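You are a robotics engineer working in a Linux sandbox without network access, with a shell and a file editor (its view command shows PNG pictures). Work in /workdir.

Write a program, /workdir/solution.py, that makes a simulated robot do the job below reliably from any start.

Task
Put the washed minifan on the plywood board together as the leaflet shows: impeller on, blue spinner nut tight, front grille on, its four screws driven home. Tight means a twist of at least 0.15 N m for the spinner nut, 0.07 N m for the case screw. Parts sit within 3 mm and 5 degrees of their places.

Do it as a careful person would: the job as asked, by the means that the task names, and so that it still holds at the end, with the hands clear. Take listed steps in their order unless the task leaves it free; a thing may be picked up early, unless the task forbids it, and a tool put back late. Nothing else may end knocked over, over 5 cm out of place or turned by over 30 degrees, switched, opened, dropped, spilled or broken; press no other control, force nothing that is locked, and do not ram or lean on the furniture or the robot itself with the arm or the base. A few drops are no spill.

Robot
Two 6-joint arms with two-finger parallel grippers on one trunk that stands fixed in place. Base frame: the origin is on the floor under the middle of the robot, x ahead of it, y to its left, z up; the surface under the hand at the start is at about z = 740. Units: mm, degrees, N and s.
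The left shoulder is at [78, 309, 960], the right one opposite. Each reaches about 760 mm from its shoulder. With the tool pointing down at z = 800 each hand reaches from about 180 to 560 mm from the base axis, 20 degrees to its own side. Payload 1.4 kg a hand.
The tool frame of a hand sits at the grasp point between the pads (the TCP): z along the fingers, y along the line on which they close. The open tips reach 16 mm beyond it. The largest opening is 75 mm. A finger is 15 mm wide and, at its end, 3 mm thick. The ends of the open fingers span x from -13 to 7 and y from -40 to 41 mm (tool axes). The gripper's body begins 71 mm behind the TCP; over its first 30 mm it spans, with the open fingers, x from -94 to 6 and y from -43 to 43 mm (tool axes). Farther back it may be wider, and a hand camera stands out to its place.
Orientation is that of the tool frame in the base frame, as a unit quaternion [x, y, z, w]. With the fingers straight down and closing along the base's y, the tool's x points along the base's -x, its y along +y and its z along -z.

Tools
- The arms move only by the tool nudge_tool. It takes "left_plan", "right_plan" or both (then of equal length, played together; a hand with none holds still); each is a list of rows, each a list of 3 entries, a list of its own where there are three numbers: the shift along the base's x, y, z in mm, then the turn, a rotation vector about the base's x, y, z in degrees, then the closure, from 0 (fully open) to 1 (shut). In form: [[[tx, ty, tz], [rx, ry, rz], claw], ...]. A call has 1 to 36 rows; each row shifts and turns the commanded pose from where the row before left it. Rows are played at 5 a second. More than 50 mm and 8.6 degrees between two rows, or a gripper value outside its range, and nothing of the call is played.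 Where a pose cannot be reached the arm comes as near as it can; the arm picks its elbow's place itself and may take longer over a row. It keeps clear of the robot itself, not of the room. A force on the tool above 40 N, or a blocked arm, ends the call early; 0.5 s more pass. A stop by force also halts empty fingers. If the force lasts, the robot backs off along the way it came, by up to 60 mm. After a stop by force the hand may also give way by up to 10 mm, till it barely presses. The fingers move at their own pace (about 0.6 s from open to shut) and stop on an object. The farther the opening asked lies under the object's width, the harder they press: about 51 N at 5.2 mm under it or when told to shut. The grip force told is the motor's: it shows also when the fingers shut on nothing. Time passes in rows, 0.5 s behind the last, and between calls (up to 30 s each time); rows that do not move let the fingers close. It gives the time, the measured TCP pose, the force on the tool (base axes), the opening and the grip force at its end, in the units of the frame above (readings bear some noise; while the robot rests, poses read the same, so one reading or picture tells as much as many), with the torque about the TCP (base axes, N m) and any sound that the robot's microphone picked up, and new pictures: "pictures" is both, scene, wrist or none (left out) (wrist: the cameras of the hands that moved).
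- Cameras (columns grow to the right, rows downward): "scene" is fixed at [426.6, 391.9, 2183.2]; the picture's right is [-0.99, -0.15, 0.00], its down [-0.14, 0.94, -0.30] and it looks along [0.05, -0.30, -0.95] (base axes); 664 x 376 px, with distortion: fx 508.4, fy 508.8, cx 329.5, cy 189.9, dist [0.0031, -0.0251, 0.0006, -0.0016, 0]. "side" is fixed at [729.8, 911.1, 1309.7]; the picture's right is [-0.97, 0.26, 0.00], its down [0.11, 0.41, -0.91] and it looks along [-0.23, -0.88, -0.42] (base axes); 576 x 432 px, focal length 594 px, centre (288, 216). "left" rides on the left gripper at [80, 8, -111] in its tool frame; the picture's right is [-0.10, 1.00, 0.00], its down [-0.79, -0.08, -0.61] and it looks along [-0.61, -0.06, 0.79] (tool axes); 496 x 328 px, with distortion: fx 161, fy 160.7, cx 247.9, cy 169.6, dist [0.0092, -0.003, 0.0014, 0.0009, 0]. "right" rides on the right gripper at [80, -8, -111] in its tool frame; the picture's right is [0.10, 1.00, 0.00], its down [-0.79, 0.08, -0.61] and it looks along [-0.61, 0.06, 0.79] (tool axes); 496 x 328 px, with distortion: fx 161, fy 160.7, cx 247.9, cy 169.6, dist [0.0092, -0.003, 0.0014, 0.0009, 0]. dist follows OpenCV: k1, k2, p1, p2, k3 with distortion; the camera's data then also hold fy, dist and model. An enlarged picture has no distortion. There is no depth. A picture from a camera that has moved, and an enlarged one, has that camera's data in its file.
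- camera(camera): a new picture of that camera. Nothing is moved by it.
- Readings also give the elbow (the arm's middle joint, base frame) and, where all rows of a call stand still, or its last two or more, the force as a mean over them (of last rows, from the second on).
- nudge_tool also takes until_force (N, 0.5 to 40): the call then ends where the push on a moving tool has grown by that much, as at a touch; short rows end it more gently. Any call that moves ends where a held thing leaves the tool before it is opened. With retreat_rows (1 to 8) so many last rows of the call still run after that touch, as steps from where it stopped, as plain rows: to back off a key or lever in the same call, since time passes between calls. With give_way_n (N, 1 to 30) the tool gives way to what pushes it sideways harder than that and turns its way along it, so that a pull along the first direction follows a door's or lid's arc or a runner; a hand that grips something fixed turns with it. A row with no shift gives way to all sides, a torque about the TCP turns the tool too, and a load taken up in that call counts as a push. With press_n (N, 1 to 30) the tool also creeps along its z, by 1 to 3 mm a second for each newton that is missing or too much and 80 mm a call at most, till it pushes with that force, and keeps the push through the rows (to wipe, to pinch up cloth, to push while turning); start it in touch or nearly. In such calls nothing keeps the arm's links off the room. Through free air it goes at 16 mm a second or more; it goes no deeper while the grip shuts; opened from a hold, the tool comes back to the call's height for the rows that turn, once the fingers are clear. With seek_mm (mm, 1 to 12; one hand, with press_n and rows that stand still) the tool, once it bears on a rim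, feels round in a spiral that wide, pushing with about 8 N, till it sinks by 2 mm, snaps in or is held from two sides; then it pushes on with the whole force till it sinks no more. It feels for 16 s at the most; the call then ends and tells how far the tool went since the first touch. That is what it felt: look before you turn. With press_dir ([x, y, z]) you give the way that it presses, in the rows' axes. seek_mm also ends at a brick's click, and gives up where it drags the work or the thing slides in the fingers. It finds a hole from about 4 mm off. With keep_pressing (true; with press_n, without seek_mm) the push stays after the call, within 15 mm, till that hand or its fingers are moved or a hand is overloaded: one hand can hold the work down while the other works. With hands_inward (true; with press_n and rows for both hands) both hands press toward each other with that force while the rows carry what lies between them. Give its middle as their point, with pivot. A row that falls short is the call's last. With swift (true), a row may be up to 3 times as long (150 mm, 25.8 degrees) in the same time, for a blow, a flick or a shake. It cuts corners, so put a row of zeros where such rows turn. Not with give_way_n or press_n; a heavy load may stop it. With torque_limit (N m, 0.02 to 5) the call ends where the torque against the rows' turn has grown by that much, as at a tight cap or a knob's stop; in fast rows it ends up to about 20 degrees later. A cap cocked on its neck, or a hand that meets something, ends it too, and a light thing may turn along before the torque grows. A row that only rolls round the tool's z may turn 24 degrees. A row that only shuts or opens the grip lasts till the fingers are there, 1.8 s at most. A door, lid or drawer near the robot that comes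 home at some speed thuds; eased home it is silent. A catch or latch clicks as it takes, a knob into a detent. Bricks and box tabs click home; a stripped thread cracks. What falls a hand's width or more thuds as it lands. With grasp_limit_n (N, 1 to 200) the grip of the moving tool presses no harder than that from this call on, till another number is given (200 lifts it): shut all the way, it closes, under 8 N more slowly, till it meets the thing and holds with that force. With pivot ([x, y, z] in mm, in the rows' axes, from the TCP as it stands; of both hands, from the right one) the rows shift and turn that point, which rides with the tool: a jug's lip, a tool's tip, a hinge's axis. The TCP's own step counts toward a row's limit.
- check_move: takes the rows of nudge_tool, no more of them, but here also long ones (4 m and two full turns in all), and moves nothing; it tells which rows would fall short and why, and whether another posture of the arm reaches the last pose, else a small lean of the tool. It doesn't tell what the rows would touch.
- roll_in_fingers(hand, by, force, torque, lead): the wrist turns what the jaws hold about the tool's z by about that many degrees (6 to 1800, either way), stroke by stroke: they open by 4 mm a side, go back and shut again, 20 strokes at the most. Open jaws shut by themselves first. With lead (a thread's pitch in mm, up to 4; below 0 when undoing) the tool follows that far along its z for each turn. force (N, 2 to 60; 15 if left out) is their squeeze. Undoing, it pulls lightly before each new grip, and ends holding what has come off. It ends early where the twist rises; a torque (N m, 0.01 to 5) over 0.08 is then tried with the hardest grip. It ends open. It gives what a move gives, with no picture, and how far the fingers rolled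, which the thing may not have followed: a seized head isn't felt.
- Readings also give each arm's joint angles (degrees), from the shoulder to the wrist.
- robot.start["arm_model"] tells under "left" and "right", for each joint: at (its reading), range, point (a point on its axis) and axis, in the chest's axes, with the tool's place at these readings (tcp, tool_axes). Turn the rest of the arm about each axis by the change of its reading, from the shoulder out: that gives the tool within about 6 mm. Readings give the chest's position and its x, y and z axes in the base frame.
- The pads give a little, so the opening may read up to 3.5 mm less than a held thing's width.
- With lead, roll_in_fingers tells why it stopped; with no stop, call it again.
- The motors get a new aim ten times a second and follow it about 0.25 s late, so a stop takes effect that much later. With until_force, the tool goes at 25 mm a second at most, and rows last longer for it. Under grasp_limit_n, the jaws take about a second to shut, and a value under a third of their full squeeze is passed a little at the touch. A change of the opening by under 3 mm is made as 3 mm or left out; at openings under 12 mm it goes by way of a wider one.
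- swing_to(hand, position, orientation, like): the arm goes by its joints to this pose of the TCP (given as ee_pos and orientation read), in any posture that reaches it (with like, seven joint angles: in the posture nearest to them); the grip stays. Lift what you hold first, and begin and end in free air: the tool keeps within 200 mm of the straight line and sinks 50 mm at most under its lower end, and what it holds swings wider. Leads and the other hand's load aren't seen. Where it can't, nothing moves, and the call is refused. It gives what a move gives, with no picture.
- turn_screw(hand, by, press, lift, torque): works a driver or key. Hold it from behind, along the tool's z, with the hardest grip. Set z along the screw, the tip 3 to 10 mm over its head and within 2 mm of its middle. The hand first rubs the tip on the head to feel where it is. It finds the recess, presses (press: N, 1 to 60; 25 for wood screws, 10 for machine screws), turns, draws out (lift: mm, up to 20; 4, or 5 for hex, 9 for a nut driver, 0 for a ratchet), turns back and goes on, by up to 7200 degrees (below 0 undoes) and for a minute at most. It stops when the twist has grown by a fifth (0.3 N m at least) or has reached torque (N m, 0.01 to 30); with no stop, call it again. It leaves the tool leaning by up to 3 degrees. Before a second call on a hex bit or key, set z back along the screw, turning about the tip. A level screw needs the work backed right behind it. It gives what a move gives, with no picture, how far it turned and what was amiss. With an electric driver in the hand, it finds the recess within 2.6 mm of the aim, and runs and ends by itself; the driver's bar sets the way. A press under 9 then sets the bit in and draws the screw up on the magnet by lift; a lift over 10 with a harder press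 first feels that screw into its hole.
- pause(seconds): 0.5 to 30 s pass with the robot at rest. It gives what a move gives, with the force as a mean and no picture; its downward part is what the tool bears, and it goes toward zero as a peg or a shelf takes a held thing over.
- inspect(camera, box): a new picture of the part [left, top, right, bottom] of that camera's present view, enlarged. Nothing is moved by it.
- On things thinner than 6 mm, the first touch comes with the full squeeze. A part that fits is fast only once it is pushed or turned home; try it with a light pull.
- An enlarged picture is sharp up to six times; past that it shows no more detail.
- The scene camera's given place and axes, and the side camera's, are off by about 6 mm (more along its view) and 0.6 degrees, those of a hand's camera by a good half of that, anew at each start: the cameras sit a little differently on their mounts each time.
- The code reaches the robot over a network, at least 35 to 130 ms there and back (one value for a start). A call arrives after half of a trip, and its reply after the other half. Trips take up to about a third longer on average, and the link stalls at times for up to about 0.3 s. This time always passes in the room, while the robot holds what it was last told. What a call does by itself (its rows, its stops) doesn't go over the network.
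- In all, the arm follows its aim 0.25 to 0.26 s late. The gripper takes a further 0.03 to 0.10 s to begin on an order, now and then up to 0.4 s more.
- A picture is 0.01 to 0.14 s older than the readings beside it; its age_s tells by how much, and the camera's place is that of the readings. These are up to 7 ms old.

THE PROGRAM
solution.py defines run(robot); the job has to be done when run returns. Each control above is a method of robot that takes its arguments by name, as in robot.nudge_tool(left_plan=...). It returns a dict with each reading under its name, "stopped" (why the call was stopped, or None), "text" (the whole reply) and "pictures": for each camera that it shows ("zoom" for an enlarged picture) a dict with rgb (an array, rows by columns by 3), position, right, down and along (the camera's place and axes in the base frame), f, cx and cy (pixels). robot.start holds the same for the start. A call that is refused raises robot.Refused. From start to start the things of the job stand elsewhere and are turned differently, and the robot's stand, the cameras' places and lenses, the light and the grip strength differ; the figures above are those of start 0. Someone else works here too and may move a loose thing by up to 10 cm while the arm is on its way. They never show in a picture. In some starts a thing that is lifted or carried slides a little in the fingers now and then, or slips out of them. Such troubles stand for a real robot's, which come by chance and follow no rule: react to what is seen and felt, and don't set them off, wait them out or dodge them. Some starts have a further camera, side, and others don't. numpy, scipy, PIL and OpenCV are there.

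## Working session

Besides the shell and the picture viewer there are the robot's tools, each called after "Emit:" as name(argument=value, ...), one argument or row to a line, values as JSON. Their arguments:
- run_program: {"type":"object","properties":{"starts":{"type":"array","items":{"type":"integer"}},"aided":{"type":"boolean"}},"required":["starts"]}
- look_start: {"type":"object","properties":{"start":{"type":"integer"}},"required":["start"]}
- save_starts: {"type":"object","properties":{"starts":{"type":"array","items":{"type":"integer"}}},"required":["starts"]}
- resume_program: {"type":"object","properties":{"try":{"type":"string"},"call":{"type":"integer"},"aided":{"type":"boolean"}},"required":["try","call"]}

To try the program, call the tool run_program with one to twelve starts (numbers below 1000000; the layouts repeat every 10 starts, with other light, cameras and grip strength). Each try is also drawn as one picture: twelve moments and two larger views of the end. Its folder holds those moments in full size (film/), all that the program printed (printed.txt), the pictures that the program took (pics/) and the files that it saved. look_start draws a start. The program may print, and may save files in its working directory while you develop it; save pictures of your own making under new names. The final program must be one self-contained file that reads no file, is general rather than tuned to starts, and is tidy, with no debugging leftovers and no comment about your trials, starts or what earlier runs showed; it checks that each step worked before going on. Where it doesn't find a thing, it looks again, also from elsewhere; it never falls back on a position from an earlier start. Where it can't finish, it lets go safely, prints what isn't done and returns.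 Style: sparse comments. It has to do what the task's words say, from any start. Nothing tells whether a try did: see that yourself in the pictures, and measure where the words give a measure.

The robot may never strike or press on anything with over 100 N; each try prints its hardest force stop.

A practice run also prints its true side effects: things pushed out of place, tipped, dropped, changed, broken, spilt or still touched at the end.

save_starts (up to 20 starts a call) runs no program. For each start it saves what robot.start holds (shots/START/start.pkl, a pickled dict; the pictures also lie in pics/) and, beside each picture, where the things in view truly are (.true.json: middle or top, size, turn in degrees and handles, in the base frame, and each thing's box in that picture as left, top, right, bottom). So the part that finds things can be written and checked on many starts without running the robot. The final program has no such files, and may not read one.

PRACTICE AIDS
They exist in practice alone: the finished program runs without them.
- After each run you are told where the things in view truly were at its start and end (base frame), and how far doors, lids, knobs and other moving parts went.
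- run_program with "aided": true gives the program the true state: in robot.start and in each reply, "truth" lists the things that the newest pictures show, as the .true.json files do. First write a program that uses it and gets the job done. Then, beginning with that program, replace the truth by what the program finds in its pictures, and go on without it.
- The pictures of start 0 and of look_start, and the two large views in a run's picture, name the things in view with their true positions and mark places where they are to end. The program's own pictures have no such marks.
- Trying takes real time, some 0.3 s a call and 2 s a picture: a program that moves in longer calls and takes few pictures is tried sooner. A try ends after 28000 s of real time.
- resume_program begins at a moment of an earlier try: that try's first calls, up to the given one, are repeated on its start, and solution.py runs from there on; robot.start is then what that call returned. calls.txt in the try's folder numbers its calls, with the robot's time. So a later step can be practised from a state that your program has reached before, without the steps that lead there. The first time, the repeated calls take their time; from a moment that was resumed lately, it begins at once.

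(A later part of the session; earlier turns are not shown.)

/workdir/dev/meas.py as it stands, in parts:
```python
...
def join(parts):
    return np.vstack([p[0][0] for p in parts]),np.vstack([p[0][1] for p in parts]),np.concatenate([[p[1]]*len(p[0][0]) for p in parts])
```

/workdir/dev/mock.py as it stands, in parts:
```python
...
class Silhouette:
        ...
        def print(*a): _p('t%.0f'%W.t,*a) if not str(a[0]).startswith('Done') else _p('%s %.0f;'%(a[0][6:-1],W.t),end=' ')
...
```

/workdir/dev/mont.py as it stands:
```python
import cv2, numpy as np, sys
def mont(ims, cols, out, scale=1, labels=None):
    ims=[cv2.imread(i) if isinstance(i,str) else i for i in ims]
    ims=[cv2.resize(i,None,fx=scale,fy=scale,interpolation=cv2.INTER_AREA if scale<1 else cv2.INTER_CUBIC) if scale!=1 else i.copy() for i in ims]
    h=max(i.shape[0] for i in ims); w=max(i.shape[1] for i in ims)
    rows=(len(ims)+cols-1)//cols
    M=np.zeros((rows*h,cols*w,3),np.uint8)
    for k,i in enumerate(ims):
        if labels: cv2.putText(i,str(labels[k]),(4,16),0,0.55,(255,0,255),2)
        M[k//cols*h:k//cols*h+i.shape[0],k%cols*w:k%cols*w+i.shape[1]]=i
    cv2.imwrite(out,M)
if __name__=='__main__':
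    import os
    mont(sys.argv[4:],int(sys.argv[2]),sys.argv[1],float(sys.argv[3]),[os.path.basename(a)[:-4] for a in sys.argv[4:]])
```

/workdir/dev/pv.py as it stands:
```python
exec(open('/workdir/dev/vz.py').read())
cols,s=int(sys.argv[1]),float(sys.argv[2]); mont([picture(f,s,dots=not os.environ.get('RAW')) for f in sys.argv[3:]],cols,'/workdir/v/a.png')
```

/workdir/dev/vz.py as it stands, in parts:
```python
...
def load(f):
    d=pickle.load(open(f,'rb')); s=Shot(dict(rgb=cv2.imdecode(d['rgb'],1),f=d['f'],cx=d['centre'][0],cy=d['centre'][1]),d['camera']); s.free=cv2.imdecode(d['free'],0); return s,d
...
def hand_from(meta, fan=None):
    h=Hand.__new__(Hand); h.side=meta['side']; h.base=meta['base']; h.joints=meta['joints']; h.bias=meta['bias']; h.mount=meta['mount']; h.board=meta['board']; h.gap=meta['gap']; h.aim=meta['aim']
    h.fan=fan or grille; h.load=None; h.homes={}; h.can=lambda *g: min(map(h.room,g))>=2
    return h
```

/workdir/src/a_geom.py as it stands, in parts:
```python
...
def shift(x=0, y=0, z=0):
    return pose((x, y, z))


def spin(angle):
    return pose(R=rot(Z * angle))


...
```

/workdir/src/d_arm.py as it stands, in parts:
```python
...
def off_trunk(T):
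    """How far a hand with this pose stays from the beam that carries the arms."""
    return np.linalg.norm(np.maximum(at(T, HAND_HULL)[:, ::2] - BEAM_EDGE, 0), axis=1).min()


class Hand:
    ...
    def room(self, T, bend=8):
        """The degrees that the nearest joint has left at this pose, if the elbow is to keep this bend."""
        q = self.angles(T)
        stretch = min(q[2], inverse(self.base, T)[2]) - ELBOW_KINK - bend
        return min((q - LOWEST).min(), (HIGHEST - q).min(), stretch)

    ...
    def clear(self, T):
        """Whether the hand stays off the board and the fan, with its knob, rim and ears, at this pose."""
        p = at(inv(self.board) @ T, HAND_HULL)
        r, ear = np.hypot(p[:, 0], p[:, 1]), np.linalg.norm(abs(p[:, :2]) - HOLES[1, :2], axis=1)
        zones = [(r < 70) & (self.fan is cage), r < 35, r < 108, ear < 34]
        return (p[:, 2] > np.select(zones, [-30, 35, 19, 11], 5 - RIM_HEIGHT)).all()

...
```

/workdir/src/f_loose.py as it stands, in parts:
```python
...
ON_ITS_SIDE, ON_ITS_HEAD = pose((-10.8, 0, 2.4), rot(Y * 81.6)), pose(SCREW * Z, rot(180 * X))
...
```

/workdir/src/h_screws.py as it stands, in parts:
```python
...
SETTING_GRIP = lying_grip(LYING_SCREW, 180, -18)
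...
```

```bash
cd /workdir && cat > dev/t103.py <<'EOF'
exec(open('/workdir/dev/vz.py').read())
for run in sorted(glob.glob('runs/041_*')):
    f=sorted(glob.glob(run+'/s*_20.pkl'))[0]; h=hand_from(load(f)[1]['meta']); out=[]
    for x,y in ((230,15),(275,-15),(200,-15),(270,-90),(125,-135)):
        rooms=[]
        for a in range(0,360,10):
            T=SETTING_GRIP(h.board@shift(x,y,-87)@spin(a)@ON_ITS_SIDE)
            rooms.append(min(h.room(T),h.room(shift(z=35)@T)) if h.clear(T) and off_trunk(T)>30 else -9)
        out.append(''.join('#' if r>16 else '+' if r>5 else '.' for r in np.roll(rooms,6)[:30]))
    print(run[-2:],*out)
EOF
python3 dev/t103.py; python3 dev/pv.py 3 1 $(grep -E " s[0-9]+_(20|14) " runs/041_start88/log.txt | head -2 | awk '{print "runs/041_start88/"$1".pkl"}') $(awk '/stand_screw t511/{p=1} p&&/screw_in_holder score/{print "runs/041_start87/"$1".pkl"; exit}' runs/041_start87/log.txt) $(awk '/stand_screw t650/{p=1} p&&/ s[0-9]+_(14|20) /{print "runs/041_start92/"$1".pkl"; if(++n==3) exit}' runs/041_start92/log.txt); awk '/stand_screw t650/{p=1} p&&/stray_grips/{q=1} q{print} q&&/move_screw t/&&/>>/{exit}' runs/041_start92/log.txt | sed 's/  */ /g; s/array//g' | cut -c1-170
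```

```text
84 ........+#########+..........# ........###################### .........+########............ .........+#################### ............................+#
85 ........+##########..........# .......+###################### .........+########............ .........+#################### +...........................##
86 .....+####+..................+ ....+#####+++......+++######+. .....+#####++................. ....+########################+ .......####.................##
87 ....+#####++.................. ...+########+++++++++#######+. .....+######++................ ...+#########################. ......+####.................##
88 ........+##########..........# ........+##################### .........+########............ .........+#################### +...........................##
89 ....+#####++.................. ...+#######+++....+++#######+. ....+#######++................ ...+########################+. ......+####.................##
90 ........+##########..........# ........+##################### .........+########............ .........+#################### #...........................##
91 ........+##########..........# ........+##################### .........+########............ .........+#################### +...........................+#
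92 ...+###+...................... ...#####+............+####+... ...+#####+.................... ..+########++++++++########+.. ....+######.................#+
93 ....+######++................. ...+########++++++++########+. ....+########++............... ...+########################+. ......+####.................##
>> stray_grips 28 [(-15, 0, 23), (-15, -15, 23), (60, 15, 32), (0, 15, 20)]
#608 travel t679.5 r at [200.35 -76.83 40.19] err [0.14 0.04 0.22] [ 0.03 -0.31 -0.02] F [0.2 0. 0.1] M [0.05, 0.0, 0.02] gap 23.4 0.0 
#609 move_screw t681.6 r at [201.08 -77.48 -34.47] err [-0.89 -0.4 0.57] [-0.1 -0.21 -0.02] F [0.6 0.6 1.7] M [0.0, -0.01, -0.01] gap 23.4 0.0 
 s216_14 score 0.76 [202.67 -83.1 -83.2 ] z 0.1 hd 112 moved [-0.01 -0.38 0. ] [(([0.05, 0.96, 0.01]), 80)] 0.2s
#611 seize t683.1 r at [200.77 -76.42 -50.22] err [ 0.25 0.07 -0.19] [ 0.03 -0.31 -0.02] F [0.2 0.1 0.4] M [0.02, -0.01, -0.03] gap 23.4 0.3 
#612 lower t684.4 r at [200.87 -77.16 -54.53] err [-0.55 -0.15 9.55] [-0.21 -0.21 -0.02] F [ 1.4 1.3 21.5] M [-0.21, 0.01, 0.02] gap 23.1 0.1 
>> seize t684 screw False 23.1 None
#613 move_screw t687.2 r at [200.3 -77.24 37.88] err [-0.26 0.04 -2.08] [-0.12 0.02 -0.03] F [-0.1 -0.4 -0.7] M [0.03, -0.01, -0.02] gap 23.4 0.0 
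>> move_screw t687 False TRUE [(([229.37, 12.8 , -82.43]), 80), (([201.72, -82.89, -83.2 ]), 80)]
```

View /workdir/v/a.png

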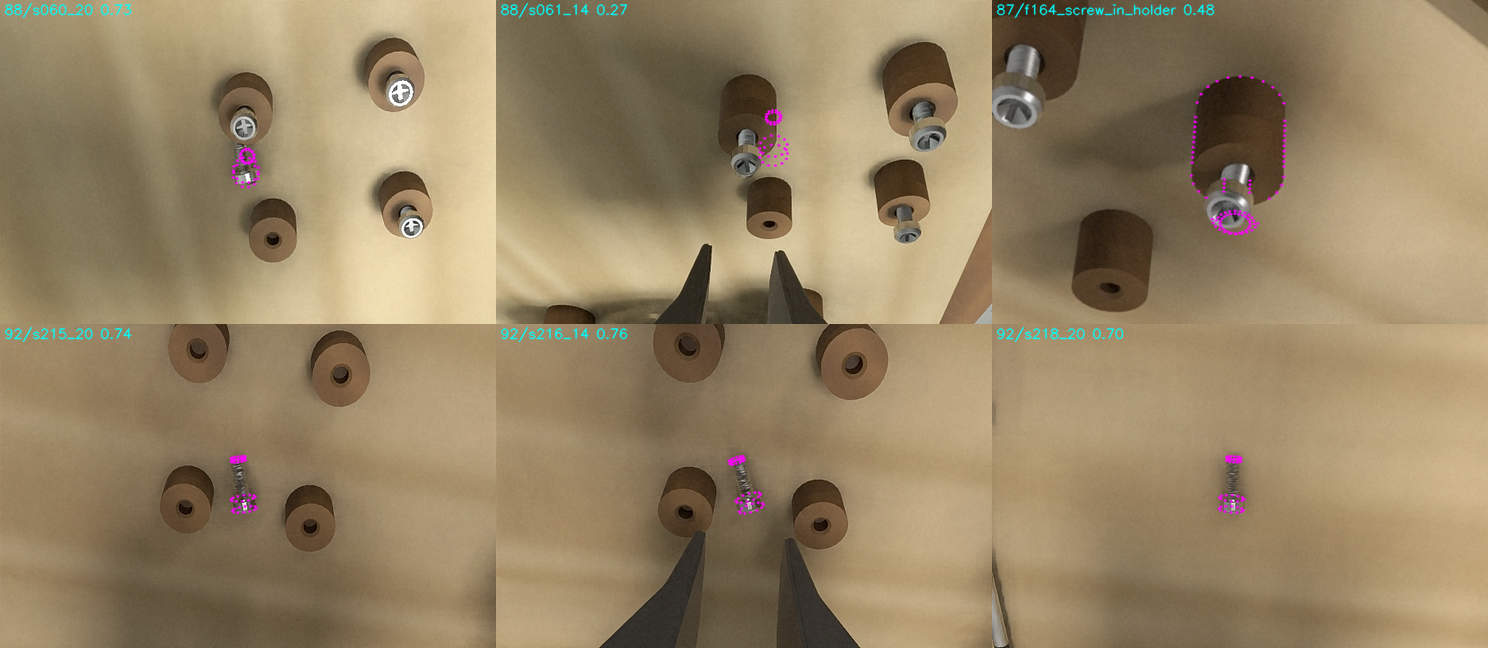

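```bash
cd /workdir && ls src && wc -c src/*.py && cat src/d_arm.py
```

```text
a_geom.py
b_vision.py
c_parts.py
d_arm.py
e_board.py
f_loose.py
g_fan.py
h_screws.py
i_drive.py
j_run.py
 2499 src/a_geom.py
14415 src/b_vision.py
 9479 src/c_parts.py
14506 src/d_arm.py
 9106 src/e_board.py
12994 src/f_loose.py
 4256 src/g_fan.py
13559 src/h_screws.py
 8819 src/i_drive.py
 1339 src/j_run.py
90972 total


# ---------------------------------------------------------------- the arms
# Joints: turn, shoulder, elbow, wrist pitch, wrist side, roll.

SHOULDER, UPPER_ARM, FOREARM, WRIST, ELBOW_KINK = 20.0, 264.0, 252.2, 74.0, 13.76
WRIST_TO_TCP = np.array([44, 0, 166.3])
LOWEST = np.array([-148, -88, 2, -88, -88, -118])
HIGHEST = np.array([148, 118, 175, 88, 88, 118])
STIFFNESS = np.array([300, 450, 270, 12.5, 12, 12]) * 1000 / np.degrees(1) ** 2
MID_REACH = np.array([0, 25, 110, 45, 0, 0])
OPEN, FINGER_CORNER = 75.0, np.array([6, 0, 15.5])
# The hand but for its fingertips, from the camera round to the gripper's body: x, half width, z.
HAND_PROFILE = np.array([[101, 22, -119], [88, 22, -105], [40, 12, -120], [6, 50, -70], [6, 30, -38], [6, 19, -11],
                         [-29, 14, -11], [-75, 35, -55], [-80, 50, -58], [-105, 50, -58], [-70, 50, -62], [-30, 50, -66], [6, 50, -70]])
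HAND_HULL = np.vstack([np.linspace(HAND_PROFILE[:-1], HAND_PROFILE[1:], 3).reshape(-1, 3) * (1, y, 1) for y in np.linspace(-1, 1, 5)])
CAMERA_HULL = np.vstack([HAND_PROFILE[:3] * (1, y, 1) - z * Z for y in (-1, 1) for z in (0, 30)])
BEAM_EDGE = 125, 893


class Failed(Exception):
    pass


def forward(base, q):
    turn = rot(Z * q[0])
    upper, fore, wrist = (turn @ rot(Y * a) for a in (q[1], q[1] + q[2] - ELBOW_KINK, q[1] + q[2] + q[3]))
    R = wrist @ rot(-X * q[4]) @ rot(Z * q[5])
    links = SHOULDER * turn[:, 0] + UPPER_ARM * upper[:, 2] + FOREARM * fore[:, 2] + WRIST * wrist[:, 2]
    return pose(base + links + R @ WRIST_TO_TCP, R)


def inverse(base, T):
    w = at(T, -WRIST_TO_TCP) - base
    turn = heading(w)
    w, R = w @ rot(Z * turn), rot(-Z * turn) @ T[:3, :3]
    pitch = heading((R[2, 2], R[0, 2])) % 360
    side = np.degrees(np.arcsin(R[1, 2]))
    r, _, h = w - WRIST * rot(Y * pitch)[:, 2] - SHOULDER * X
    bend = np.arccos(np.clip((r * r + h * h - UPPER_ARM ** 2 - FOREARM ** 2) / (2 * UPPER_ARM * FOREARM), -1, 1))
    shoulder = heading((h, r)) - heading((UPPER_ARM + FOREARM * np.cos(bend), FOREARM * np.sin(bend)))
    elbow = np.degrees(bend) + ELBOW_KINK
    roll = heading(rot(X * side) @ rot(-Y * pitch) @ R[:, 0])
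    return np.array([turn, shoulder, elbow, pitch - shoulder - elbow, side, roll])


def joint_errors(q, bias):
    """How far the joints are from their readings q.

    bias holds six fixed offsets, which turn the tool but hardly shift it in mid reach, and the shift
    that is left there. Near full stretch the joints cannot make up for the offsets' whole shift.
    """
    q = np.r_[q[:2], max(q[2], ELBOW_KINK + 2), q[3:]]
    way = bias[6:] + (forward(0, MID_REACH) - forward(0, MID_REACH + bias[:6]))[:3, 3]
    made_up = 1000 * (inverse(0, pose(way / 1000) @ forward(0, q)) - q)
    return bias[:6] + made_up * 8 / max(abs(made_up).max(), 8)


def off_trunk(T):
    """How far a hand with this pose stays from the beam that carries the arms."""
    return np.linalg.norm(np.maximum(at(T, HAND_HULL)[:, ::2] - BEAM_EDGE, 0), axis=1).min()


class Hand:
    """An arm with its gripper and camera.

    The joints' readings are off by some degrees. Each sight of the fan refines these errors and the
    board's pose (the cage's frame, x toward the screwdriver), and all poses here are corrected by them.
    """

    def __init__(self, robot, side):
        self.robot, self.side = robot, side
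        start = robot.start
        self.base = np.add(start["chest position"], start["arm_model"][side]["point"][0] * (X + Y))
        self.bias, self.board, self.claw = np.zeros(9), shift(z=TABLE + BOARD + RIM_HEIGHT), 0.0
        self.doubt = np.diag(np.array([1, 1, 1, 4, 3, 4, 4, 4, 7, 300, 300, 1, 0.2, 0.2, 90]) ** 2)
        self.fan, self.load, self.homes = cage, None, {}
        self.take(start)
        self.aim = self.reading
        self.wide = Shot(start["pictures"][side])
        self.mount = inv(self.reading) @ self.wide.camera

    def take(self, reply):
        self.reply = reply
        R = Rotation.from_quat(reply[self.side + "_orientation"]).as_matrix()
        self.reading = pose(reply[self.side + "_ee_pos"], R)
        self.joints = inverse(self.base, self.reading)
        self.gap = reply[self.side + "_finger_gap"]
        self.force, self.moment = np.array(reply[self.side + "_ft_force"]), np.array(reply[self.side + "_moment"])
        self.twist = self.moment[2]

    @property
    def pose(self):
        return self.true_pose(self.joints, self.bias)

    def true_pose(self, q, bias):
        return forward(self.base, q + joint_errors(q, bias))

    def angles(self, T):
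        """What the joints read when the hand truly has this pose."""
        q = true = inverse(self.base, T)
        for _ in range(5):
            q = true - joint_errors(q, self.bias)
        return q

    def room(self, T, bend=8):
        """The degrees that the nearest joint has left at this pose, if the elbow is to keep this bend."""
        q = self.angles(T)
        stretch = min(q[2], inverse(self.base, T)[2]) - ELBOW_KINK - bend
        return min((q - LOWEST).min(), (HIGHEST - q).min(), stretch)

    def pushing(self, T, point, force):
        """The pose to aim at so that the soft joints, held at T, push with this force at a point of the hand."""
        q = self.angles(T)
        lever = slopes(lambda x: at(forward(self.base, q + x), point), 6)
        return self.true_pose(q + force @ lever / STIFFNESS, self.bias)

    def catch_up(self, share):
        """Takes a share of the joints' present lag into account in all later moves."""
        self.aim = stepped(self.aim, share * offset(self.aim, self.reading))

    def toward(self, point):
        return heading(np.asarray(point) - self.base)

    def rows(self, goals, pace):
        rows, last = [], self.aim
        for goal in goals:
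            aim = forward(self.base, self.angles(goal))
            way, turn = aim[:3, 3] - last[:3, 3], rotvec(aim @ inv(last))
            n = int(max(np.ceil(norm(way) / pace[0]), np.ceil(norm(turn) / pace[1]), 1))
            rows, last = rows + n * [[(way / n).tolist(), (turn / n).tolist(), self.claw]], aim
        return rows, last

    def move(self, *goals, gap=None, pace=(30, 8), rest=0, **how):
        """Goes through the poses in straight lines. Returns why it was stopped, or None."""
        self.claw = self.claw if gap is None else 1 - gap / OPEN
        rows, self.aim = self.rows(goals, pace)
        rows += rest * [[[0, 0, 0], [0, 0, 0], self.claw]]
        for first in range(0, len(rows), 36):
            self.take(self.robot.nudge_tool(**{self.side + "_plan": rows[first:first + 36]}, **how))
            stopped = self.reply["stopped"] or ("out of reach" if "out of reach" in self.reply["text"] else None)
            if stopped:
                self.aim = self.reading
                return stopped
        return None

    def settle(self, goal, point=0 * Z, within=0.6):
        """Brings a point of the hand to its place, although the joints lag. Eases off where it bears on something."""
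        for _ in range(5):
            miss = (at(self.pose, point) - at(goal, point)) * (1, 1, 0.5)
            if self.force[2] > 8:
                self.move(shift(z=2 * max(miss[2], 0)) @ goal)
                break
            if max(norm(miss), norm(offset(self.pose, goal)[3:])) < within:
                break
            self.aim = self.reading
            if self.move(goal, pace=(10, 4)):
                break

    def lower(self, goal):
        """Comes down to the goal, at the last in small steps, or as far as it can without bearing on something."""
        for z in (6, 3, 0):
            if self.move(shift(z=z) @ goal, pace=(5, 4), rest=1) or self.force[2] > 10:
                break

    def can(self, *goals):
        """Whether the arm can go through the poses without meeting its limits or the trunk."""
        if min(map(self.room, goals)) < 2 or min(map(off_trunk, goals)) < 16:
            return False
        route = self.route(goals[0], 80)[:-1]
        rows, _ = self.rows(route[::len(route) // 15 + 1] + list(goals), (500, 120))
        return "fall short" not in self.robot.check_move(**{self.side + "_plan": rows[:36]})["text"]

    def clear(self, T):
        """Whether the hand stays off the board and the fan, with its knob, rim and ears, at this pose."""
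        p = at(inv(self.board) @ T, HAND_HULL)
        r, ear = np.hypot(p[:, 0], p[:, 1]), np.linalg.norm(abs(p[:, :2]) - HOLES[1, :2], axis=1)
        zones = [(r < 70) & (self.fan is cage), r < 35, r < 108, ear < 34]
        return (p[:, 2] > np.select(zones, [-30, 35, 19, 11], 5 - RIM_HEIGHT)).all()

    def leeway(self, poses, gap, solids):
        """About how far the gripper and its camera stay from some solids on the board at these poses."""
        points = np.vstack([at(inv(T) @ self.board, solid) for T in poses for solid in solids])
        pieces = (ConvexHull(piece).equations for piece in (*gripper_hulls(gap), CAMERA_HULL))
        return min((points @ planes[:, :3].T + planes[:, 3]).max(1).min() for planes in pieces)

    def shot(self, point=None, radius=0.0):
        """A picture of a ball round the point, or of the whole view, with the gripper masked."""
        self.wide.camera = self.pose @ self.mount
        size = np.array(self.wide.free.shape[::-1])
        middle, half = size / 2, size / 2
        if point is not None:
            depth = max(self.wide.local(point)[2], 30)
            half = size * np.clip(self.wide.f * radius * norm(self.wide.local(point)) / depth ** 2 / size[1], 1 / 12, 0.5)
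            middle = np.clip(self.wide.pixel(point), half, size - half)
        box = [int(round(a)) for a in np.r_[middle - half, middle + half]]
        shot = Shot(self.robot.inspect(camera=self.side, box=box)["pictures"]["zoom"], self.wide.camera)
        shot.hide_gripper(self.pose, self.gap)
        return shot

    def viewpoint(self, point, distance, lean=0, aside=0, askance=0):
        """A pose over the fan and off the trunk, near this lean, from which the camera sees the point clear of the fingers."""
        for more in sorted(range(-40, 61, 5), key=abs):
            R = leaning(self.toward(point) + aside, lean + more)
            T = pose(point - distance * R @ rot(-Y * 16)[:, 2], rot(Z * askance) @ R) @ pose(-self.mount[:3, 3])
            T = shift(max(190 - (T @ self.mount)[0, 3], 0), 0, max(self.board[2, 3] + 62 - T[2, 3], 0)) @ T
            if self.room(T, 22) > 2 and self.clear(T) and self.can(T):
                return T
        return None

    def raised(self, T, height):
        """T at least this high over the rim and with its load over all things, drawn in as far as the reach asks."""
        p = at(inv(self.board) @ T, np.vstack([HAND_HULL, self.load.hull]) if self.load else HAND_HULL)
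        under = np.interp(np.hypot(p[:, 0], p[:, 1]), (140, 210), (42, -42)) - p[:, 2]
        T = shift(z=max(self.board[2, 3] + height - T[2, 3], under.max(), 0)) @ T
        for _ in range(15):
            if inverse(self.base, T)[2] < ELBOW_KINK + 15:
                T = pose(10 * unit((self.base - T[:3, 3]) * (X + Y))) @ T
        return self.true_pose(np.clip(self.angles(T), LOWEST + 2, HIGHEST - 2), self.bias)

    def route(self, goal, height):
        a, b = (inverse(self.base, self.raised(T, height)) for T in (self.pose, goal))
        steps = np.linspace(a, b, int(abs(b - a).max() / (4 if self.load else 15)) + 2)
        return [self.raised(forward(self.base, q), height) for q in steps] + [goal]

    def travel(self, goal, height=80, gap=None):
        """Up, across and down to the goal, through free air. Ends early if the load falls."""
        for more in (0, 60, 120):
            self.aim = self.reading
            stopped = self.move(*self.route(goal, height + more), gap=gap, rest=1)
            if not stopped or "left the tool" in stopped:
                return stopped or self.settle(goal, within=5)
            self.move(shift(40, 0, 20) @ self.pose)
        raise Failed(f"the {self.side} arm was stopped on its way: {stopped}")

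    def release(self, opening):
        """Takes the strain off the joints, opens the fingers and draws them off upward."""
        self.load = None
        self.move(shift(z=-1) @ self.pose)
        self.move(gap=opening, rest=1)
        self.move(shift(z=15) @ self.pose, shift(z=45) @ self.pose, pace=(8, 4))

    def park(self, height=170):
        yaw = np.sign(self.base[1]) * 30
        self.travel(self.raised(pose((self.base + 300 * rot(Z * yaw)[:, 0]) * (X + Y), leaning(yaw, 10)), height))

    def seen_with(self, x, T):
        """Where T on the board would show if the offsets and the board's pose were off by x."""
        true = self.true_pose(self.joints, self.bias + x[:9])
        return self.pose @ inv(true) @ stepped(self.board, x[9:]) @ inv(self.board) @ T

    def doubt_of(self, T):
        slope = slopes(lambda x: offset(T, self.seen_with(x, T)), 15)
        return slope @ self.doubt @ slope.T + spread(1.5, 0.3)

    def learn(self, seen, information):
        """Takes in a sight of the board's frame."""
        noise = np.linalg.inv(information + 1e-4 * np.eye(6)) + spread(0.8, 0.15)
        misfit = lambda x: offset(seen, self.seen_with(x, self.board))
        x = np.zeros(15)
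        for _ in range(4):
            slope = slopes(lambda dx: misfit(x + dx), 15)
            gain = self.doubt @ slope.T @ np.linalg.inv(slope @ self.doubt @ slope.T + noise)
            x = gain @ (slope @ x - misfit(x))
        self.bias, self.board = self.bias + x[:9], stepped(self.board, x[9:])
        self.doubt = self.doubt - gain @ slope @ self.doubt + np.diag(6 * [0.03 ** 2] + 3 * [0.2 ** 2] + 6 * [0])
        self.doubt = (self.doubt + self.doubt.T) / 2

    def expect_board(self, board, shifted, turned):
        """Forgets where on the table the board lies, but for this guess."""
        self.board = board
        for k, deviation in ((9, shifted), (10, shifted), (14, turned)):
            self.doubt[k], self.doubt[:, k] = 0, 0
            self.doubt[k, k] = deviation ** 2

    def find_camera(self):
        """Corrects the camera's place on the hand by the open fingers, seen against a light ground."""
        fit = Fit(self.bare_shot(), open_fingers, self.pose, spread(3, 0.3), 8)
        if fit.score > 0.75:
            self.mount = inv(fit.pose) @ self.pose @ self.mount
        return fit.score > 0.75

    def bare_shot(self):
        shot = self.shot(at(self.pose, (0, 0, 0)), 38)
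        shot.free[:] = 1
        return shot
```

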